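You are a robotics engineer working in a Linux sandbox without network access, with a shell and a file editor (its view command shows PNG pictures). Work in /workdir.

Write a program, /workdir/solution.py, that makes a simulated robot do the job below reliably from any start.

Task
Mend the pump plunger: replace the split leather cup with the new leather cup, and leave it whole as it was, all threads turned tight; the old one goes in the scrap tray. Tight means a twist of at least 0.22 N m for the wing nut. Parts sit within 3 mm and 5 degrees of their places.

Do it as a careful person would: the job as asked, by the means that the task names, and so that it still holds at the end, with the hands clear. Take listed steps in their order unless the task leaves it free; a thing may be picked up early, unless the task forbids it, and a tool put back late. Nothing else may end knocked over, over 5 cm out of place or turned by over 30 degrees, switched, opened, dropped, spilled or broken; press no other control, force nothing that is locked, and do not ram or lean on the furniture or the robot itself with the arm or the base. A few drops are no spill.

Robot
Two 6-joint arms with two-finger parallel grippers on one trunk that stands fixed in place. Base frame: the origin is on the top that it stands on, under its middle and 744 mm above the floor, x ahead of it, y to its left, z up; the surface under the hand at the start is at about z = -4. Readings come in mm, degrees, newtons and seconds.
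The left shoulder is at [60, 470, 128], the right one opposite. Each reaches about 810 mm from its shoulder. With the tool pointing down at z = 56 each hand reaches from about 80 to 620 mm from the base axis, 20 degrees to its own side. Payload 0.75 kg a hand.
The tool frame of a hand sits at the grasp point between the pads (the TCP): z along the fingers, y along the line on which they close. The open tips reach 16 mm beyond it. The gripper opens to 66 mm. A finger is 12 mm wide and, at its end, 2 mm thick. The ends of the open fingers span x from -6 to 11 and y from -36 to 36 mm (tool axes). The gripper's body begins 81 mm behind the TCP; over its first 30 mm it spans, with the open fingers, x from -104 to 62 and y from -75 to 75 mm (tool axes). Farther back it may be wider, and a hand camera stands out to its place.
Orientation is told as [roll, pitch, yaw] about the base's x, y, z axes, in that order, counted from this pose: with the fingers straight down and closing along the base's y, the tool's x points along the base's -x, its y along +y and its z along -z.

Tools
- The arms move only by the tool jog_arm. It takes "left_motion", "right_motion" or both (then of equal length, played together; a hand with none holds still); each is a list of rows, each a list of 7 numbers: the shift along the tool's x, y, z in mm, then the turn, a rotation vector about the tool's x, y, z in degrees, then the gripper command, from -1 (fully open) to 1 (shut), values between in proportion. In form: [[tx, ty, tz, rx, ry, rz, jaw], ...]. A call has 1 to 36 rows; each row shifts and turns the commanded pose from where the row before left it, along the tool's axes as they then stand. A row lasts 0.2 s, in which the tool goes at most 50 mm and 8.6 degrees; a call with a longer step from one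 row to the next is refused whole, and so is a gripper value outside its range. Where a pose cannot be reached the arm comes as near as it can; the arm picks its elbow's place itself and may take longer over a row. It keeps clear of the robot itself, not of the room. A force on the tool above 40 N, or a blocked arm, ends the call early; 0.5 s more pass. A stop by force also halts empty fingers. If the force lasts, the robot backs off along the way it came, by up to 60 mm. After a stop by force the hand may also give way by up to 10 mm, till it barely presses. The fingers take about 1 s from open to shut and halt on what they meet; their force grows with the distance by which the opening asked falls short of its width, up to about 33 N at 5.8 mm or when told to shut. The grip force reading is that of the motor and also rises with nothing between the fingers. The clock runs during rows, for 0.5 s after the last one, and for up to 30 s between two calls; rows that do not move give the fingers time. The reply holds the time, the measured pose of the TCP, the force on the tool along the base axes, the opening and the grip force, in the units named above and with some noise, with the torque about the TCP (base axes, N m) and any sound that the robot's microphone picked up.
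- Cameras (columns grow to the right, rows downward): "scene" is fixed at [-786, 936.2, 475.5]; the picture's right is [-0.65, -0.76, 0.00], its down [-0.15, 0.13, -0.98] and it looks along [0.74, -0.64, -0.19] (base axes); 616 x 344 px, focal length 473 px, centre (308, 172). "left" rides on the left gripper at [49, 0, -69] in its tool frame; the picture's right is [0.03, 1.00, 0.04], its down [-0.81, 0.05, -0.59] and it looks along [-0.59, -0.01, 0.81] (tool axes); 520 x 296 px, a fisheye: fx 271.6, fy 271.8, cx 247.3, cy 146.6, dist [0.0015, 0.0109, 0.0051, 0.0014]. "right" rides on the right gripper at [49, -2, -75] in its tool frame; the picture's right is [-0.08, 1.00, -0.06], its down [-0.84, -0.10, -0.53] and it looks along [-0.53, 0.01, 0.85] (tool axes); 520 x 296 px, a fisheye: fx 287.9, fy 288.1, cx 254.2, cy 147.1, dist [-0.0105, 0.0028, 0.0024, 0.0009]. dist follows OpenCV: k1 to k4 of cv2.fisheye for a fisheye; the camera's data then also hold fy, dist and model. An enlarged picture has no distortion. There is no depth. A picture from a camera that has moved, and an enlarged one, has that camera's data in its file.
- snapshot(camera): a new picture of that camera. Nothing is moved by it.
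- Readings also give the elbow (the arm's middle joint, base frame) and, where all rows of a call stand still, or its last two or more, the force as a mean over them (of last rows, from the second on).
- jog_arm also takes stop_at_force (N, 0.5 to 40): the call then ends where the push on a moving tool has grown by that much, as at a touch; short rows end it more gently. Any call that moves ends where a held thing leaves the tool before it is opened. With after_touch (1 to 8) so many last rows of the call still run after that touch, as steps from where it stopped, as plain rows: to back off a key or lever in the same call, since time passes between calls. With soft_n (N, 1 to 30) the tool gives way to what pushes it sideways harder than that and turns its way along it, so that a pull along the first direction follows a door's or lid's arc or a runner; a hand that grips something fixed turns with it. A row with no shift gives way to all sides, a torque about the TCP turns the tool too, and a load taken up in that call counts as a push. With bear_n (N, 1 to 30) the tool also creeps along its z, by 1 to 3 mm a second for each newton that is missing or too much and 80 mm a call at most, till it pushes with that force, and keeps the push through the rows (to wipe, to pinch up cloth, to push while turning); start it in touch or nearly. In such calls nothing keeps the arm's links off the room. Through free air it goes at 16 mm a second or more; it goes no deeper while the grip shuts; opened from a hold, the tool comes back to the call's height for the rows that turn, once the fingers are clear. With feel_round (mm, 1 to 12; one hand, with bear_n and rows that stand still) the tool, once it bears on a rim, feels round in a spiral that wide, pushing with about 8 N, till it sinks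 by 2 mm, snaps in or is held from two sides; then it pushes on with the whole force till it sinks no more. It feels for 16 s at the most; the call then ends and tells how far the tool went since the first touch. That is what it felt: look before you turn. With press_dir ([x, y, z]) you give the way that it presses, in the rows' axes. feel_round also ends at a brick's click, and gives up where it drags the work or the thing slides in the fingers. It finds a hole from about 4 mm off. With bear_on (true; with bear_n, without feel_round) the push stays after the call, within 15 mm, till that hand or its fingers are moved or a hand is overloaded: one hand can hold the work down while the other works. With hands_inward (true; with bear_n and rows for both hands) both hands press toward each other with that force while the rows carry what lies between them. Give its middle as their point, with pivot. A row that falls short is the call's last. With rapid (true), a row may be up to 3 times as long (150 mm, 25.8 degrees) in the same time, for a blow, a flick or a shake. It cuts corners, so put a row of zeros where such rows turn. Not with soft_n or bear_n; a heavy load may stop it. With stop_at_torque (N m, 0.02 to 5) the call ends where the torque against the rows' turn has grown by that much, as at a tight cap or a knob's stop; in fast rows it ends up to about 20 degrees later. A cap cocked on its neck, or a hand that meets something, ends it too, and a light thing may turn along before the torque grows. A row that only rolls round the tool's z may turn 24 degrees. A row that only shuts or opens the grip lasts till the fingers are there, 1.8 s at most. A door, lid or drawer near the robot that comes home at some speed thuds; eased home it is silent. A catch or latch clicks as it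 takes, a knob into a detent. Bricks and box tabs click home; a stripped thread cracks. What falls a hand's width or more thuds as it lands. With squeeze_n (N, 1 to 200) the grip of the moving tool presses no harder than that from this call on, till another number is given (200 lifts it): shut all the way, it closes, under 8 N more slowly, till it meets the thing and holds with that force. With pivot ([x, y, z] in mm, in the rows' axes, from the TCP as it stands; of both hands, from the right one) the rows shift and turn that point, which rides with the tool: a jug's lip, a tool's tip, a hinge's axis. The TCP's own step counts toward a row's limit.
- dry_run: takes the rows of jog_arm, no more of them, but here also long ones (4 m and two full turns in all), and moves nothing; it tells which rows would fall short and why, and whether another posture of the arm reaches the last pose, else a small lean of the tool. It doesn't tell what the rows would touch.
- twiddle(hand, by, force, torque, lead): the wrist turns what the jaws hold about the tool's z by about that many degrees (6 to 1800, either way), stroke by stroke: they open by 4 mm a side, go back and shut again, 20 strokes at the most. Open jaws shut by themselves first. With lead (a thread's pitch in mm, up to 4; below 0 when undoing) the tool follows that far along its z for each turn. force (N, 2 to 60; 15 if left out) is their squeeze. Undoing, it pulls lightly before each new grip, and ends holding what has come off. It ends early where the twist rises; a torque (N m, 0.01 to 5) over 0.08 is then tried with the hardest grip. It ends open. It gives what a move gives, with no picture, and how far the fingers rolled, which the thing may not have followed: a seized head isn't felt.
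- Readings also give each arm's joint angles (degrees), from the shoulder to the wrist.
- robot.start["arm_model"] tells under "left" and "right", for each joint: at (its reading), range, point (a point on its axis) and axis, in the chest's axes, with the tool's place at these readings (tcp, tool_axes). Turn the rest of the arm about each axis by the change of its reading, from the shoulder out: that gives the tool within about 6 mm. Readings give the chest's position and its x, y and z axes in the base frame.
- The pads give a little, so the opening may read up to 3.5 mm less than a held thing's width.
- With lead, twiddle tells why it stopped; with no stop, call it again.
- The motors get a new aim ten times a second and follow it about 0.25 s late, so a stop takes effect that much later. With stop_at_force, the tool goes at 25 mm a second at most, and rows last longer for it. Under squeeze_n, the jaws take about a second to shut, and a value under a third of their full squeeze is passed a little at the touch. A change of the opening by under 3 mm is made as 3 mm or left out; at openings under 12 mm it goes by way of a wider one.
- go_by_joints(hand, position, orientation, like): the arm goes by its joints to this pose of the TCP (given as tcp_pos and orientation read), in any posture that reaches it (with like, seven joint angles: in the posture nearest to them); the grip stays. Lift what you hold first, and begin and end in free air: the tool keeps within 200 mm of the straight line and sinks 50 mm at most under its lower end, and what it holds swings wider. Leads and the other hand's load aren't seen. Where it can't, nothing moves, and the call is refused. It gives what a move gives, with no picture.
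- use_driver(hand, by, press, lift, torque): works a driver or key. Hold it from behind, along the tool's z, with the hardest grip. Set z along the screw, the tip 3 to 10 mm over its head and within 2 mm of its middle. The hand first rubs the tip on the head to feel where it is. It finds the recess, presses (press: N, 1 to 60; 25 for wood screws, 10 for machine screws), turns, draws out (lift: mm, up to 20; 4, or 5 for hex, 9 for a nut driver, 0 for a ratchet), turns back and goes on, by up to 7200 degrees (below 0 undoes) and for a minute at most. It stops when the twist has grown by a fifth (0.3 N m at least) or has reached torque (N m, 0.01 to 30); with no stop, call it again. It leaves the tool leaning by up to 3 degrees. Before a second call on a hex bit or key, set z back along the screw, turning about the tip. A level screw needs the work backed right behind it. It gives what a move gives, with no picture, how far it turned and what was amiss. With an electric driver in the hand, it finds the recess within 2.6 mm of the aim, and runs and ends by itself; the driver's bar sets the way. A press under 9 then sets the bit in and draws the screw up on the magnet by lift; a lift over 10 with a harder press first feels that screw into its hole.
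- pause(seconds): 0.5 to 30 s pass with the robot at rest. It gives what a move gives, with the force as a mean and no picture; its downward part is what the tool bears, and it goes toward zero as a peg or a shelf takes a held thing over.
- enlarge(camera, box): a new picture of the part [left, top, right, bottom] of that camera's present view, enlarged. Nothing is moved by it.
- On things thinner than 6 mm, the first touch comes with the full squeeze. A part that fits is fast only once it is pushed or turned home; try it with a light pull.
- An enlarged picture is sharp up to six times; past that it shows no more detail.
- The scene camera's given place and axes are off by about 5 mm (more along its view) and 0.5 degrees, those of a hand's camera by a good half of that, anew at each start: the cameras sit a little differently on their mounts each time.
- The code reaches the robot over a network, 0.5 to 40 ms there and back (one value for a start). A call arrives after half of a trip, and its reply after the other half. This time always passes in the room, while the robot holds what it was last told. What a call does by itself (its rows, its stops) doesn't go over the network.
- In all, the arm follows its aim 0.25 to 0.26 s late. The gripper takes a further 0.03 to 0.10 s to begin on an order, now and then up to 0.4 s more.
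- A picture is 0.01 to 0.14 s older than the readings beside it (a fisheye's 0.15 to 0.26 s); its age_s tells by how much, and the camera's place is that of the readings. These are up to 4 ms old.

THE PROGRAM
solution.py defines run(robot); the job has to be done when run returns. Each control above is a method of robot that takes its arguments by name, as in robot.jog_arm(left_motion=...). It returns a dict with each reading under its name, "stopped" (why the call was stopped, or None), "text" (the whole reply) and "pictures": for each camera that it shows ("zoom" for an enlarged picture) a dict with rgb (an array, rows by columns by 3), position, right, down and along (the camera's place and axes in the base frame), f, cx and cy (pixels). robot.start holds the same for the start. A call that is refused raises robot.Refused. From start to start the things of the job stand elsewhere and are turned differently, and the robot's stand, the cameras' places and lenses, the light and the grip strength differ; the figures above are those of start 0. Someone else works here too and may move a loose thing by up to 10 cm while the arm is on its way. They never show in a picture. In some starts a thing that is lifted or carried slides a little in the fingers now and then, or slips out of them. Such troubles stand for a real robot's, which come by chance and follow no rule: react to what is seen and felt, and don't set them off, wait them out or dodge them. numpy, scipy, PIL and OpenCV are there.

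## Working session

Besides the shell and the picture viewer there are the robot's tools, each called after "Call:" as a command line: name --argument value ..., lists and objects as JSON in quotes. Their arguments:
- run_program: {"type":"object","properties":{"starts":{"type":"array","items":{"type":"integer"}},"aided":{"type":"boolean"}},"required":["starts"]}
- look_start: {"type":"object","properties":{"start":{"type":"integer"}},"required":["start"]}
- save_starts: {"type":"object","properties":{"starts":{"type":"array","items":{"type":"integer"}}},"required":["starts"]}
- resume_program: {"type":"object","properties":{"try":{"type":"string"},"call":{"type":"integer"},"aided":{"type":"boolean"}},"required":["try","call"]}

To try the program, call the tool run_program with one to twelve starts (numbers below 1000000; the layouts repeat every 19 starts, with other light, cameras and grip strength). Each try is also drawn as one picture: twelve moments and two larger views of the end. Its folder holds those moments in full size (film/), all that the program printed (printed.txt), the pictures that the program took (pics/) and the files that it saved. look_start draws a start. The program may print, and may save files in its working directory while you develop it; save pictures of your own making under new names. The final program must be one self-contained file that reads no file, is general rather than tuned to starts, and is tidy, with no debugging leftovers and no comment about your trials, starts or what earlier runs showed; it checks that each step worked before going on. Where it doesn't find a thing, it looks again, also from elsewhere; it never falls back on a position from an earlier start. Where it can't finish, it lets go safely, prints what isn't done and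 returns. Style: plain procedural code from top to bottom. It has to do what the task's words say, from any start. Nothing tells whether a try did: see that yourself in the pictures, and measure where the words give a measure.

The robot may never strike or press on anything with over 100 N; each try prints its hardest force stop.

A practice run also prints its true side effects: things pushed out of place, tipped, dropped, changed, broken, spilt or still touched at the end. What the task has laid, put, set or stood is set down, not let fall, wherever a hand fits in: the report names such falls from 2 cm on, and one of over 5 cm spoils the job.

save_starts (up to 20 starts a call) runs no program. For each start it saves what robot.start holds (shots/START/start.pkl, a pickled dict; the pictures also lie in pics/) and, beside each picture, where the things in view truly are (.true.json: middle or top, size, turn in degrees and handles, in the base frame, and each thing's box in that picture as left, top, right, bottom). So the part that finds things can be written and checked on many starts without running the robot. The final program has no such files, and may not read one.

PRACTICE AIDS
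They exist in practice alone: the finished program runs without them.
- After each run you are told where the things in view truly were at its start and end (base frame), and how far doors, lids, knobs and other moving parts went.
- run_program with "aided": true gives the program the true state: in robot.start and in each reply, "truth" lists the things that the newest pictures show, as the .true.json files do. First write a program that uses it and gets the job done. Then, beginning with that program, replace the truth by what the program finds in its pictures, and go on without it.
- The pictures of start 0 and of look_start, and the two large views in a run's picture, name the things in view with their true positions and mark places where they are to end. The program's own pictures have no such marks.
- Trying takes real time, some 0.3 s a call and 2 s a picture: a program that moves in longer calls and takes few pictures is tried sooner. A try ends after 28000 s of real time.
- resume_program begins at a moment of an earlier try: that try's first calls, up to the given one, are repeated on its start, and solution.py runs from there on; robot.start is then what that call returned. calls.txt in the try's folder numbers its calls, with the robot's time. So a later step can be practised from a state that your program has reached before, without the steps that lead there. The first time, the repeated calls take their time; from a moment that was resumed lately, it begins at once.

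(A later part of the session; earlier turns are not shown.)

Call:
run_program --starts '[57,60,61,62,63,64,67,68]' --aided true

```text
start 57: the program ran to its end; ended at 529 s after 439 calls; force stops 0; side effects: pl split was dropped, not set down; pl follower was dropped, not set down; picture: runs/036_start57/film.png
truly, at the start (base frame, mm): leather cup middle [121.0, 127.0, 4.0], turned -16.0 degrees; leather cup middle [207.0, -36.0, 113.0], turned -91.0 degrees; brass follower middle [207.0, -36.0, 129.0], turned -91.0 degrees; steel collar middle [207.0, -36.0, 141.0], turned -91.0 degrees; wing nut middle [207.0, -36.0, 157.0], turned 32.0 degrees; split leather cup middle [207.0, -36.0, 91.0], turned -91.0 degrees; scrap top [156.0, -165.0, 0.0], turned -71.0 degrees; scrap tray middle [156.0, -165.0, 8.0], turned -71.0 degrees; plunger leaflet middle [489.0, -58.0, 124.0], turned -82.0 degrees
truly, at the end (base frame, mm): leather cup middle [121.0, 127.0, 4.0], turned -16.0 degrees; brass spacer middle [241.0, -147.0, 19.0], turned -134.0 degrees; leather cup middle [197.0, -252.0, 9.0], turned 130.0 degrees; brass follower middle [287.0, -134.0, 4.0], turned 160.0 degrees; steel collar middle [164.0, -249.0, 1.0], turned -170.0 degrees; wing nut middle [82.0, -289.0, 8.0], turned -173.0 degrees; split leather cup middle [207.0, -36.0, 91.0], turned -90.0 degrees; scrap top [155.0, -165.0, 0.0], turned -72.0 degrees; scrap tray middle [155.0, -165.0, 8.0], turned -72.0 degrees
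ine 1464, in run
    job.robot.snapshot(camera="scene"); T = {(t["name"], *t["centre"]): t for t in Spy.truth}
                                                          ~^^^^^^^^^^
KeyError: 'centre'

start 60: the program ran to its end; ended at 493 s after 424 calls; force stops 0; side effects: pl split was dropped, not set down; pl cup1 was dropped, not set down; picture: runs/036_start60/film.png
truly, at the start (base frame, mm): leather cup middle [155.0, -121.0, 94.0], turned 97.0 degrees; leather cup middle [293.0, -157.0, 1.0], turned -160.0 degrees; brass follower middle [155.0, -121.0, 135.0], turned 97.0 degrees; steel collar middle [155.0, -121.0, 148.0], turned 97.0 degrees; wing nut middle [155.0, -121.0, 165.0], turned 97.0 degrees; split leather cup middle [155.0, -121.0, 118.0], turned 97.0 degrees; scrap top [257.0, 117.0, -4.0], turned 104.0 degrees
truly, at the end (base frame, mm): 
ine 1464, in run
    job.robot.snapshot(camera="scene"); T = {(t["name"], *t["centre"]): t for t in Spy.truth}
                                                          ~^^^^^^^^^^
KeyError: 'centre'

start 61: the program ran to its end; ended at 564 s after 462 calls; force stops 0; side effects: pl split was dropped, not set down; pl cup1 was dropped, not set down; picture: runs/036_start61/film.png
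truly, at the start (base frame, mm): leather cup middle [263.0, 216.0, 7.0], turned 112.0 degrees; brass spacer middle [306.0, 42.0, 111.0], turned -95.0 degrees; leather cup middle [306.0, 42.0, 116.0], turned -95.0 degrees; brass follower middle [306.0, 42.0, 131.0], turned -95.0 degrees; steel collar middle [306.0, 42.0, 144.0], turned -95.0 degrees; wing nut middle [306.0, 42.0, 160.0], turned -95.0 degrees; split leather cup middle [306.0, 42.0, 94.0], turned -95.0 degrees; scrap top [253.0, -218.0, 3.0], turned -91.0 degrees; scrap tray middle [253.0, -218.0, 11.0], turned -91.0 degrees; plunger leaflet middle [574.0, 82.0, 129.0], turned -83.0 degrees
truly, at the end (base frame, mm): 
ine 1464, in run
    job.robot.snapshot(camera="scene"); T = {(t["name"], *t["centre"]): t for t in Spy.truth}
                                                          ~^^^^^^^^^^
KeyError: 'centre'

start 62: the program ran to its end; ended at 527 s after 443 calls; force stops 0; side effects: pl split was dropped, not set down; pl follower was dropped, not set down; picture: runs/036_start62/film.png
truly, at the start (base frame, mm): leather cup middle [139.0, -55.0, 92.0], turned 84.0 degrees; leather cup middle [259.0, -151.0, 4.0], turned -12.0 degrees; brass follower middle [139.0, -55.0, 130.0], turned 84.0 degrees; steel collar middle [139.0, -55.0, 143.0], turned 84.0 degrees; wing nut middle [139.0, -55.0, 159.0], turned 84.0 degrees; split leather cup middle [139.0, -55.0, 114.0], turned 84.0 degrees; scrap top [291.0, 93.0, 0.0], turned 63.0 degrees; scrap tray middle [291.0, 93.0, 8.0], turned 63.0 degrees
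truly, at the end (base frame, mm): leather cup middle [231.0, -91.0, 4.0], turned 58.0 degrees; brass spacer middle [90.0, -213.0, 5.0], turned 87.0 degrees; leather cup middle [263.0, -153.0, 4.0], turned -13.0 degrees; brass follower middle [63.0, -144.0, 4.0], turned 77.0 degrees; steel collar middle [90.0, -354.0, 10.0], turned -97.0 degrees; wing nut middle [117.0, -112.0, 16.0], turned -110.0 degrees; split leather cup middle [198.0, -211.0, 4.0], turned 77.0 degrees; scrap top [291.0, 93.0, 0.0], turned 63.0 degrees; scrap tray middle [291.0, 93.0, 8.0], turned 63.0 degrees
ine 1464, in run
    job.robot.snapshot(camera="scene"); T = {(t["name"], *t["centre"]): t for t in Spy.truth}
                                                          ~^^^^^^^^^^
KeyError: 'centre'

start 63: the program ran to its end; ended at 340 s after 256 calls; force stops 0; side effects: the hand isn't clear of pl nut; picture: runs/036_start63/film.png
truly, at the start (base frame, mm): leather cup middle [167.0, -2.0, 88.0], turned 85.0 degrees; brass spacer middle [167.0, -2.0, 105.0], turned 85.0 degrees; leather cup middle [215.0, -165.0, 3.0], turned 67.0 degrees; brass follower middle [167.0, -2.0, 125.0], turned 85.0 degrees; steel collar middle [167.0, -2.0, 137.0], turned 85.0 degrees; wing nut middle [167.0, -2.0, 156.0], turned 176.0 degrees; split leather cup middle [167.0, -2.0, 110.0], turned 85.0 degrees; scrap top [160.0, 170.0, -1.0], turned 62.0 degrees; scrap tray middle [160.0, 170.0, 8.0], turned 62.0 degrees
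truly, at the end (base frame, mm): leather cup middle [167.0, -2.0, 88.0], turned 85.0 degrees; brass spacer middle [167.0, -2.0, 105.0], turned 85.0 degrees; leather cup middle [215.0, -165.0, 3.0], turned 67.0 degrees; brass follower middle [167.0, -2.0, 125.0], turned 85.0 degrees; steel collar middle [167.0, -2.0, 137.0], turned 76.0 degrees; wing nut middle [167.0, -2.0, 162.0], turned -80.0 degrees; split leather cup middle [167.0, -2.0, 110.0], turned 85.0 degrees; scrap top [160.0, 170.0, -1.0], turned 62.0 degrees; scrap tray middle [160.0, 170.0, 8.0], turned 62.0 degrees; plunger leaflet middle [-198.0, 17.0, 132.0], turned 77.0 degrees
^^^^^^^^^^^^^
  File "solution.py", line 146, in jog
    raise Stuck(stopped)
<run_path>.Stuck: stopped in row 5 (right hand): the held thing left the tool; the commanded pose is now the measured one

start 64: the program ran to its end; ended at 503 s after 417 calls; force stops 0; side effects: pl split was dropped, not set down; pl spacer was dropped, not set down; picture: runs/036_start64/film.png
truly, at the start (base frame, mm): leather cup middle [295.0, 11.0, 92.0], turned -88.0 degrees; brass spacer middle [295.0, 11.0, 108.0], turned -88.0 degrees; leather cup middle [356.0, 128.0, 5.0], turned -139.0 degrees; brass follower middle [295.0, 11.0, 129.0], turned -88.0 degrees; steel collar middle [295.0, 11.0, 141.0], turned -88.0 degrees; wing nut middle [295.0, 11.0, 159.0], turned -53.0 degrees; split leather cup middle [295.0, 11.0, 113.0], turned -88.0 degrees; scrap top [250.0, -158.0, 2.0], turned -89.0 degrees; scrap tray middle [250.0, -158.0, 11.0], turned -89.0 degrees; plunger leaflet middle [575.0, 47.0, 123.0], turned -84.0 degrees
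truly, at the end (base frame, mm): 
ine 1464, in run
    job.robot.snapshot(camera="scene"); T = {(t["name"], *t["centre"]): t for t in Spy.truth}
                                                          ~^^^^^^^^^^
KeyError: 'centre'

start 67: the program ran to its end; ended at 531 s after 443 calls; force stops 0; side effects: pl split was dropped, not set down; pl cup1 was dropped, not set down; picture: runs/036_start67/film.png
truly, at the start (base frame, mm): leather cup middle [270.0, 193.0, 0.0], turned 141.0 degrees; leather cup middle [180.0, 42.0, 103.0], turned -83.0 degrees; brass follower middle [180.0, 42.0, 118.0], turned -83.0 degrees; steel collar middle [180.0, 42.0, 130.0], turned -83.0 degrees; wing nut middle [180.0, 42.0, 146.0], turned 46.0 degrees; split leather cup middle [180.0, 42.0, 83.0], turned -83.0 degrees; scrap top [96.0, -214.0, -4.0], turned -118.0 degrees; plunger leaflet middle [443.0, 103.0, 122.0], turned -86.0 degrees; scrap tray middle [96.0, -214.0, 5.0], turned -118.0 degrees
truly, at the end (base frame, mm): leather cup middle [270.0, 193.0, 0.0], turned 141.0 degrees; brass spacer middle [211.0, 137.0, 14.0], turned -78.0 degrees; leather cup middle [27.0, 151.0, 0.0], turned 126.0 degrees; brass follower middle [126.0, 227.0, 0.0], turned 43.0 degrees; steel collar middle [169.0, 236.0, -4.0], turned -49.0 degrees; wing nut middle [88.0, 301.0, 3.0], turned 33.0 degrees; split leather cup middle [213.0, 318.0, 0.0], turned -83.0 degrees; scrap top [96.0, -214.0, -4.0], turned -118.0 degrees; scrap tray middle [96.0, -214.0, 5.0], turned -118.0 degrees; plunger leaflet middle [443.0, 103.0, 122.0], turned -86.0 degrees
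ine 1464, in run
    job.robot.snapshot(camera="scene"); T = {(t["name"], *t["centre"]): t for t in Spy.truth}
                                                          ~^^^^^^^^^^
KeyError: 'centre'

start 68: the program ran to its end; ended at 388 s after 316 calls; force stops 0; side effects: pl cup1 is still touched; pl collar was dropped, not set down; picture: runs/036_start68/film.png
truly, at the start (base frame, mm): leather cup middle [183.0, 56.0, 3.0], turned 49.0 degrees; leather cup middle [265.0, 163.0, 120.0], turned -84.0 degrees; brass follower middle [265.0, 163.0, 137.0], turned -84.0 degrees; steel collar middle [265.0, 163.0, 150.0], turned -84.0 degrees; wing nut middle [265.0, 163.0, 169.0], turned -77.0 degrees; split leather cup middle [265.0, 163.0, 97.0], turned -84.0 degrees; scrap top [313.0, -134.0, -2.0], turned -60.0 degrees; plunger leaflet middle [554.0, 250.0, 134.0], turned -99.0 degrees
truly, at the end (base frame, mm): leather cup middle [183.0, 56.0, 3.0], turned 49.0 degrees; brass spacer middle [265.0, 163.0, 115.0], turned -83.0 degrees; leather cup middle [263.0, 164.0, 183.0], turned -80.0 degrees; brass follower middle [265.0, 162.0, 200.0], turned -81.0 degrees; steel collar middle [244.0, 262.0, -1.0], turned -91.0 degrees; wing nut middle [43.0, 269.0, 4.0], turned -33.0 degrees; split leather cup middle [265.0, 163.0, 97.0], turned -83.0 degrees; scrap top [313.0, -134.0, -2.0], turned -60.0 degrees; plunger leaflet middle [554.0, 250.0, 134.0], turned -99.0 degrees; scrap tray middle [313.0, -134.0, 7.0], turned -60.0 degrees
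^^^
  File "solution.py", line 795, in check_hold
    raise Stuck(f"the {part.name} does not sit in the fingers as it should")
<run_path>.Stuck: the upper cup does not sit in the fingers as it should
```

```bash
cd /workdir && ls && cat mk.sh && wc -l src/*.py
```

```text
__pycache__
bak
dev
mk.sh
pics
runs
shots
solution.py
src
start0
#!/bin/bash
# usage: ./mk.sh exp.py  (dev build)   or ./mk.sh (final build)
cd /workdir
if [ -n "$1" ]; then cat src/*.py dev/hook.py "$@" > solution.py; else cat src/*.py > solution.py; fi
(cat src/*.py; echo "def dbg(*a): print(*a)") > dev/sol.py
python3 -m py_compile solution.py
  246 src/1_base.py
   70 src/2_edges.py
   89 src/3_calib.py
   57 src/4_parts.py
  126 src/5_survey.py
   86 src/6_plan.py
  293 src/7_hands.py
  152 src/8_nut.py
  259 src/9_run.py
 1378 total
```

```bash
cd /workdir && cat src/1_base.py src/2_edges.py src/3_calib.py
```

```text
"""Mend the pump plunger: swap the split leather cup for the new one.

Lengths are mm, angles degrees. Poses are 4 x 4 matrices in a level frame that lies on the base frame.
"""
from types import SimpleNamespace

import cv2
import numpy as np
from scipy import ndimage
from scipy.optimize import least_squares
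from scipy.spatial.transform import Rotation

JOINTS = [0, 1, 3, 4, 5, 6]  # the six real joints among the seven readings
OPENING = 66.0
FULL_SQUEEZE, CUP_SQUEEZE = 200, 7  # newtons; a loose cup goes oval in a hard grip
TIP = 16.0  # the fingertips reach this far beyond the TCP
WRIST = 200.0  # the wrist lies this far behind it
UP = np.array([0.0, 0.0, 1.0])
FINGER = np.array([(-9.1, 2.0, -9), (-1.9, 0.1, TIP), (8.4, 0.1, TIP), (8.4, 1.6, TIP), (12.8, 9.4, -4)])  # outline when shut

job = SimpleNamespace()


class Stuck(Exception):
    """A step that could not be done."""


# ---------------------------------------------------------------- geometry

def frame(at=(0, 0, 0), turn=(0, 0, 0)):
    pose = np.eye(4)
    pose[:3, :3] = cv2.Rodrigues(np.radians(np.array(turn, float)))[0]
    pose[:3, 3] = at
    return pose


def turn_of(pose):
    return Rotation.from_matrix(pose[:3, :3]).as_rotvec(degrees=True)


def carry(pose, points):
    return np.asarray(points) @ pose[:3, :3].T + pose[:3, 3]


def pointing_down(at, yaw):
    return frame(at, (0, 0, yaw)) @ frame(turn=(0, 180, 0))


def heading(vector):
    return np.degrees(np.arctan2(vector[1], vector[0]))


def yaw_of(pose):
    return heading(pose[:3, 1]) - 90


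def wrap(angle, period=360):
    return (angle + period / 2) % period - period / 2


def length(vectors):
    return np.linalg.norm(vectors, axis=-1)


# ---------------------------------------------------------------- the arms

def make_arm(name):
    model = job.reading["arm_model"][name]
    chest = np.array(job.reading["chest position"])
    tool = frame(chest + model["tcp"], turn_of(np.array(model["tool_axes"]).T))
    arm = SimpleNamespace(name=name, side=1 if name == "left" else -1, tool=tool, jaw=-1.0, held=None,
                          at=np.array(model["at"])[JOINTS], limits=np.array(model["range"])[JOINTS],
                          points=chest + np.array(model["point"])[JOINTS], axes=np.array(model["axis"])[JOINTS],
                          errors=np.zeros(19), slack=np.zeros(6), friction={1: [8.0], -1: [6.0]},
                          lens=job.reading["pictures"][name])
    arm.mount = np.linalg.inv(read_pose(arm)) @ camera_pose(arm.lens)
    return arm


def other(arm):
    return job.arms[arm is job.arms[0]]


def joints(arm):
    return np.array(job.reading[arm.name + "_joint angles"])[JOINTS]


def wrist_roll(arm):
    return -arm.side * joints(arm)[5]


def gap(arm):
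    return job.reading[arm.name + "_finger_gap"]


def read_pose(arm):
    turn = Rotation.from_euler("xyz", job.reading[arm.name + "_orientation"], degrees=True)
    return frame(job.reading[arm.name + "_tcp_pos"], turn.as_rotvec(degrees=True)) @ frame(turn=(0, 180, 0))


def chain(arm, angles):
    """The tool's pose, and a point and the direction of each joint's axis, at these joint angles."""
    pose, points, axes = np.eye(4), [], []
    for point, axis, angle in zip(arm.points, arm.axes, angles - arm.at):
        points.append(carry(pose, point))
        axes.append(pose[:3, :3] @ axis)
        link = frame(turn=axis * angle)
        link[:3, 3] = point - link[:3, :3] @ point
        pose = pose @ link
    return pose @ arm.tool, np.array(points), np.array(axes)


def jacobian(arm, angles):
    pose, points, axes = chain(arm, angles)
    return np.vstack([np.radians(np.cross(axes, pose[:3, 3] - points)).T, axes.T])


def difference(goal, pose):
    """The shift and the turn, in base axes, that lead from pose to goal."""
    return np.r_[goal[:3, 3] - pose[:3, 3], turn_of(goal[:3, :3] @ pose[:3, :3].T)]


def correction(arm, angles, errors):
    """What carries a pose that is read at these joint angles to where it truly is.

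    errors: 0-5 joint offsets, 6-7 sag of shoulder and elbow, 8-12 shift and lean of the arm's foot,
    13-18 shift and turn of the camera on its mount.
    """
    read, points, _ = chain(arm, angles)
    elbow, wrist = (points[[2, 4], :2] - points[0, :2]) @ (read[:2, 3] - points[0, :2]) / length(read[:2, 3] - points[0, :2])
    sag = np.zeros(6)
    sag[1:3] = (0.03 + errors[6:8]) * [0.0076 * elbow + 0.0125 * wrist, 0.0125 * (wrist - elbow)]
    foot = frame(points[0] + errors[8:11], (*errors[11:13], 0)) @ frame(-points[0])
    return foot @ chain(arm, angles + errors[:6] + sag)[0] @ np.linalg.inv(read)


def true_pose(arm):
    return correction(arm, joints(arm), arm.errors) @ read_pose(arm)


def jog(arm, steps, **options):
    rows = [[*map(float, step), float(arm.jaw)] for step in steps]
    job.reading = job.robot.jog_arm(**{arm.name + "_motion": rows}, **options)
    stopped = job.reading["stopped"] or ""
    if stopped and "stop_at_torque" not in options and (arm.held or "left the tool" not in stopped):
        raise Stuck(stopped)
    return stopped


def roll(arm, angle, step=20, **options):
    count = int(np.ceil(abs(angle) / step))
    return jog(arm, [np.r_[0, 0, 0, 0, 0, angle / count]] * count, **options) if count else ""


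def shift(arm, motion, speed=30.0, rest=0):
    """Shift and turn the tool by motion (base axes), first taking up the play that friction gives the joints."""
    before, start = joints(arm), read_pose(arm)
    rates = jacobian(arm, before)
    wanted = np.linalg.pinv(rates) @ motion
    play = np.array([0.1, 0.6 + length(start[:2, 3] - arm.points[0, :2]) / 650, 0.5, 0.1, 0.2, 0.0])
    extra = 0.7 * (np.sign(wanted) * play - arm.slack) * np.clip(abs(wanted) / 0.4 - 0.25, 0, 1)
    count = int(np.clip(np.ceil(max(length(motion[:3]) / speed, length(motion[3:]) / 7)), 1, 34 - rest))
    parts = [motion / count] * count
    if length(extra) > 0.5:
        parts.insert(0, rates @ extra)
    else:
        parts[0] = parts[0] + rates @ extra
    steps, axes = [], start[:3, :3]
    for part in parts:
        steps.append(np.r_[part[:3] @ axes, part[3:] @ axes])
        axes = frame(turn=part[3:])[:3, :3] @ axes
    jog(arm, steps + [np.zeros(6)] * rest)
    went = joints(arm) - before
    arm.slack = np.where(abs(went) > 0.45, np.sign(went) * play, np.clip(arm.slack + wanted + extra - went, -play, play))


def roll_at(arm, pose):
    """About the angle that the wrist's last joint needs for a pose."""
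    return wrap(heading(carry(pose, -WRIST * UP) - arm.points[0]) - yaw_of(pose))


def move(arm, goal, within=3.0, speed=30.0, tries=4):
    """Bring the tool to a true pose; tells whether it got there."""
    if abs(roll_at(arm, goal) - wrist_roll(arm)) > 70:
        roll(arm, roll_at(arm, goal) - wrist_roll(arm))
    for _ in range(tries):
        miss = difference(goal, true_pose(arm))
        if length(miss[:3]) < within and length(miss[3:]) < 0.7 + within / 3:
            return True
        shift(arm, difference(np.linalg.inv(correction(arm, joints(arm), arm.errors)) @ goal, read_pose(arm)), speed, rest=2)
    return length(difference(goal, true_pose(arm))[:3]) < 2 * within


def swing(arm, angles):
    """Turn all joints evenly to these angles, which takes the wrist safely through its straight position."""
    poses = [chain(arm, between)[0] for between in np.linspace(joints(arm), angles, 25)]
    steps = [np.linalg.inv(pose) @ following for pose, following in zip(poses, poses[1:])]
    jog(arm, [np.r_[step[:3, 3], turn_of(step)] for step in steps])


# ---------------------------------------------------------------- the cameras

def camera_pose(picture):
    return frame(picture["position"], turn_of(np.array([picture["right"], picture["down"], picture["along"]]).T))


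def mount_error(arm, errors):
    return frame(errors[13:16] @ arm.mount[:3, :3], errors[16:19])


def place_view(view, errors):
    """The true pose of the camera that took this view."""
    return correction(view.arm, view.angles, errors) @ view.read @ mount_error(view.arm, errors)


def tool_of(view):
    return view.pose @ np.linalg.inv(view.arm.mount @ mount_error(view.arm, view.arm.errors))


def look(arm, at, radius):
    """An enlarged picture of what lies within radius of a point."""
    x, y, z = carry(np.linalg.inv(true_pose(arm) @ arm.mount), at)
    lens, (rows, columns) = arm.lens, arm.lens["rgb"].shape[:2]
    bend = lens["f"] * np.arctan2(np.hypot(x, y), z) / max(np.hypot(x, y), 1e-6)
    half = min(lens["f"] * np.arctan(radius / length([x, y, z])), 0.4 * columns)
    u = np.clip(lens["cx"] + bend * x, half, columns - half)
    v = np.clip(lens["cy"] + bend * y, 10, rows - 10)
    tall = min(half, v, rows - v)
    picture = job.robot.enlarge(camera=arm.name, box=[int(u - half), int(v - tall), int(u + half), int(v + tall)])["pictures"]["zoom"]
    view = SimpleNamespace(arm=arm, angles=joints(arm), gap=gap(arm), read=camera_pose(picture), rgb=picture["rgb"],
                           fields={}, f=picture["f"], middle=np.array([picture["cx"], picture["cy"]]) - 0.5)
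    view.pose = place_view(view, arm.errors)
    view.clear = clear_of_fingers(view)
    return view


def project(view, points):
    local = (points - view.pose[:3, 3]) @ view.pose[:3, :3]
    return view.middle + view.f * local[..., :2] / np.maximum(local[..., 2:], 1.0)


def sample(image, pixels):
    """The image's values at an n x m array of pixels; zero outside it."""
    return cv2.remap(image, pixels.astype(np.float32), None, cv2.INTER_LINEAR)



# ---------------------------------------------------------------- laying outlines on pictures

SEEN = 0.4  # an outline that fits this well counts as seen


def edge_field(view, blur):
    """For each pixel, how clear an edge is there (0 to 1) times the cosine and sine of twice its direction."""
    if blur not in view.fields:
        image = cv2.GaussianBlur(np.sqrt(view.rgb + np.float32(8)), (0, 0), blur)
        across, down = (cv2.Sobel(image, -1, *order, scale=blur / 8) for order in ((1, 0), (0, 1)))
        field = np.dstack([(across ** 2 - down ** 2).sum(2), (2 * across * down).sum(2)])
        strength = np.sqrt(length(field))[..., None] + 1e-6
        view.fields[blur] = field / (strength * (strength + 0.04 + 2 * np.median(strength[::4, ::4])))
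    return view.fields[blur]


def trace(corners, spacing=1.0):
    """Short strokes (n x 2 x 3) along the lines from corner to corner."""
    corners, strokes = np.array(corners, float), []
    for start, end in zip(corners, corners[1:]):
        count = max(1, round(length(end - start) / spacing))
        shares = (np.arange(count)[:, None] + [0.5, 0.6]) / count
        strokes.append(start + shares[..., None] * (end - start))
    return np.concatenate(strokes)


def agreement(view, strokes, blur, shifts=np.zeros((1, 1, 3))):
    """How well each stroke lies on an edge of the view, for each of the shifts."""
    ends = project(view, strokes)
    twice = 2 * np.arctan2(*(ends[:, 1] - ends[:, 0]).T[::-1])
    found = sample(edge_field(view, blur), project(view, strokes[:, 0] + shifts))
    return -found[..., 0] * np.cos(twice) - found[..., 1] * np.sin(twice)


def fit(views, outline, pose, reach):
    """The pose near the given one at which outline(view, pose) lies best on the views' edges, and how well.

    reach tells how far to search along and about each of the pose's own axes.
    """
    reach = np.r_[reach, np.zeros(6 - len(reach))]
    ways = np.diag(reach)[reach > 0]
    place, step = np.zeros(len(ways)), None
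    while step is None or step > 0.2:
        now = pose @ frame(*(place @ ways).reshape(2, 3))
        if step is None or step > 1.5:
            outlines = [outline(view, now) for view in views]
        seen = [(view, carry(now, strokes), (ways[:, None, :3] + np.cross(np.radians(ways[:, None, 3:]), strokes[:, 0])) @ now[:3, :3].T)
                for view, strokes in zip(views, outlines) if len(strokes)]
        count = sum(map(len, outlines))
        if count < 12:
            return now, 0.0
        crossing = []
        for view, strokes, rates in seen:
            start, end = project(view, strokes[:, 0]), project(view, strokes[:, 1])
            normal = (end - start)[:, ::-1] * [1, -1] / (length(end - start)[:, None] + 1e-9)
            crossing.append(100 * ((project(view, strokes[:, 0] + rates / 100) - start) * normal).sum(2))
        axes, pixels, _ = np.linalg.svd(np.hstack(crossing) / np.sqrt(count), full_matrices=False)
        if step is None:
            step = max(2.0, 2 ** np.ceil(np.log2(np.prod(2 * np.maximum(pixels, 2)) / 6000) / len(ways)))
            spans = np.floor(pixels / step)
        else:
            step, spans = step / 2, np.full(len(ways), 2)
        grid = np.stack(np.meshgrid(*[np.arange(-span, span + 1) for span in spans]), -1).reshape(-1, len(ways))
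        tries = (grid * step / (pixels + 1e-6)) @ axes.T
        tries = tries[(length(place + tries) <= 1) & (length(grid / np.maximum(spans, 1)) < 1.2)]
        scores = sum(agreement(view, strokes, max(1.0, 0.75 * step), np.tensordot(tries, rates, 1)).sum(1) for view, strokes, rates in seen)
        place = place + tries[scores.argmax()]
    return pose @ frame(*(place @ ways).reshape(2, 3)), scores.max() / count

# ---------------------------------------------------------------- calibration on the bench's grain

def plane(low, high, step, height):
    x, y = np.meshgrid(np.arange(low[0], high[0], step), np.arange(low[1], high[1], step))
    return np.stack([x, y, np.full(x.shape, height)], -1)


def clear_of_fingers(view):
    """1 where the view shows the room, 0 where it shows the fingers."""
    mask = np.ones(view.rgb.shape[:2], np.uint8)
    for side in (-1, 1):
        corners = np.r_[FINGER, [(-16, 3.8, -34), (20, 21, -34), (-20, 0, -60), (-20, 40, -60)]]
        corners = project(view, carry(tool_of(view), (corners + [0, view.gap / 2 - 0.5, 0]) * [1, side, 1]))
        cv2.fillConvexPoly(mask, cv2.convexHull(corners.astype(np.int32)), 0)
    return mask


def finger_outline(view, pose):
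    return np.concatenate([trace((FINGER + [0, view.gap / 2, 0]) * [1, side, 1], 0.7) for side in (-1, 1)])


def find_marks(view):
    """Marks of the bench, as rays in the camera's axes, with their looks as seen from straight above."""
    eye = view.pose[:3, 3]
    height, step = eye[2] - job.bench, 0.9
    middle = eye + view.pose[:3, 2] * 0.75 * height
    grid = plane(middle - 0.8 * height, middle + 0.8 * height, step, job.bench)
    pixels = project(view, grid)
    grey = np.log(sample(view.rgb, pixels).mean(2, dtype=np.float32) + 10)
    grain = cv2.GaussianBlur(grey, (0, 0), 0.7) - cv2.GaussianBlur(grey, (0, 0), 5)
    grain = (128 + 127 * np.tanh(12 * grain)).astype(np.uint8)
    sift = cv2.SIFT_create(2500, contrastThreshold=0.01, edgeThreshold=12)
    found = sift.detect(grain, cv2.erode(sample(view.clear, pixels), np.ones((21, 21))))
    found, looks = sift.compute(grain, [cv2.KeyPoint(*at, size, 0, 1, octave) for at, size, octave in
                                        sorted({(k.pt, k.size, k.octave) for k in found if k.size < 12})])
    view.looks = looks
    view.spots = grid[0, 0] + step * np.array([(*k.pt, 0) for k in found]).reshape(-1, 3)
    view.rays = (view.spots - eye) @ view.pose[:3, :3]


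def add_view(view):
    """Keep a view for the calibration, with the marks that it shares with the earlier ones."""
    find_marks(view)
    if len(view.spots) < 20:
        return
    for index, earlier in enumerate(job.views):
        pairs = np.array([(a.queryIdx, a.trainIdx) for a, b in cv2.BFMatcher().knnMatch(view.looks, earlier.looks, 2)
                          if a.distance < 0.8 * b.distance], int).reshape(-1, 2)
        pairs = pairs[length(view.spots[pairs[:, 0]] - earlier.spots[pairs[:, 1]]) < 130]
        if len(pairs) < 12:
            continue
        agree = cv2.findHomography(view.spots[pairs[:, 0], :2], earlier.spots[pairs[:, 1], :2], cv2.RANSAC, 1.2)[1]
        pairs = pairs[agree.ravel() > 0]
        if len(pairs) >= 12:
            job.matches += [(len(job.views), index, *view.rays[a], *earlier.rays[b]) for a, b in pairs[::len(pairs) // 80 + 1]]
    job.views.append(view)


def calibrate():
    """Fit the errors of both arms and the bench's height, so that every mark lies in one place in all views."""
    matches = np.array(job.matches)
    if len(matches) < 200:
        raise Stuck("the hand cameras show too little of the bench to calibrate the arms")
    spread = np.r_[0.8, 0.8, 0.8, 3, 3, 3, 0.02, 0.02, 0.5, 0.5, 0.3, 0.3, 0.3, 3, 3, 3, 0.3, 0.3, 0.3]
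    spread = np.r_[spread, spread, 20]

    def misses(values, scale):
        errors = dict(left=values[:19], right=values[19:38])
        poses = np.array([place_view(view, errors[view.arm.name]) for view in job.views])
        spots = []
        for index, rays in ((matches[:, 0], matches[:, 2:5]), (matches[:, 1], matches[:, 5:8])):
            pose = poses[index.astype(int)]
            rays = np.einsum("nij,nj->ni", pose[:, :3, :3], rays)
            spots.append(pose[:, :2, 3] + rays[:, :2] * ((values[38] - pose[:, 2, 3]) / rays[:, 2])[:, None])
        apart = spots[0] - spots[1]
        job.scatter = np.median(length(apart))
        tips = [(carry(arm.mount @ mount_error(arm, errors[arm.name]), arm.tips) - TIP * UP) / 0.05 for arm in job.arms]
        return np.r_[(apart / np.sqrt(1 + (length(apart)[:, None] / scale) ** 2)).ravel(), values / spread, np.ravel(tips)]

    values = np.r_[job.arms[0].errors, job.arms[1].errors, job.bench]
    for scale in (100, 8, 1):
        values = least_squares(misses, values, args=(scale,), x_scale=spread, max_nfev=8, ftol=1e-4).x
    job.arms[0].errors, job.arms[1].errors, job.bench = values[:19], values[19:38], values[38]
    for view in job.views:
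        view.pose = place_view(view, view.arm.errors)
    if job.scatter > 1.5:
        raise Stuck("the arms could not be calibrated")
```

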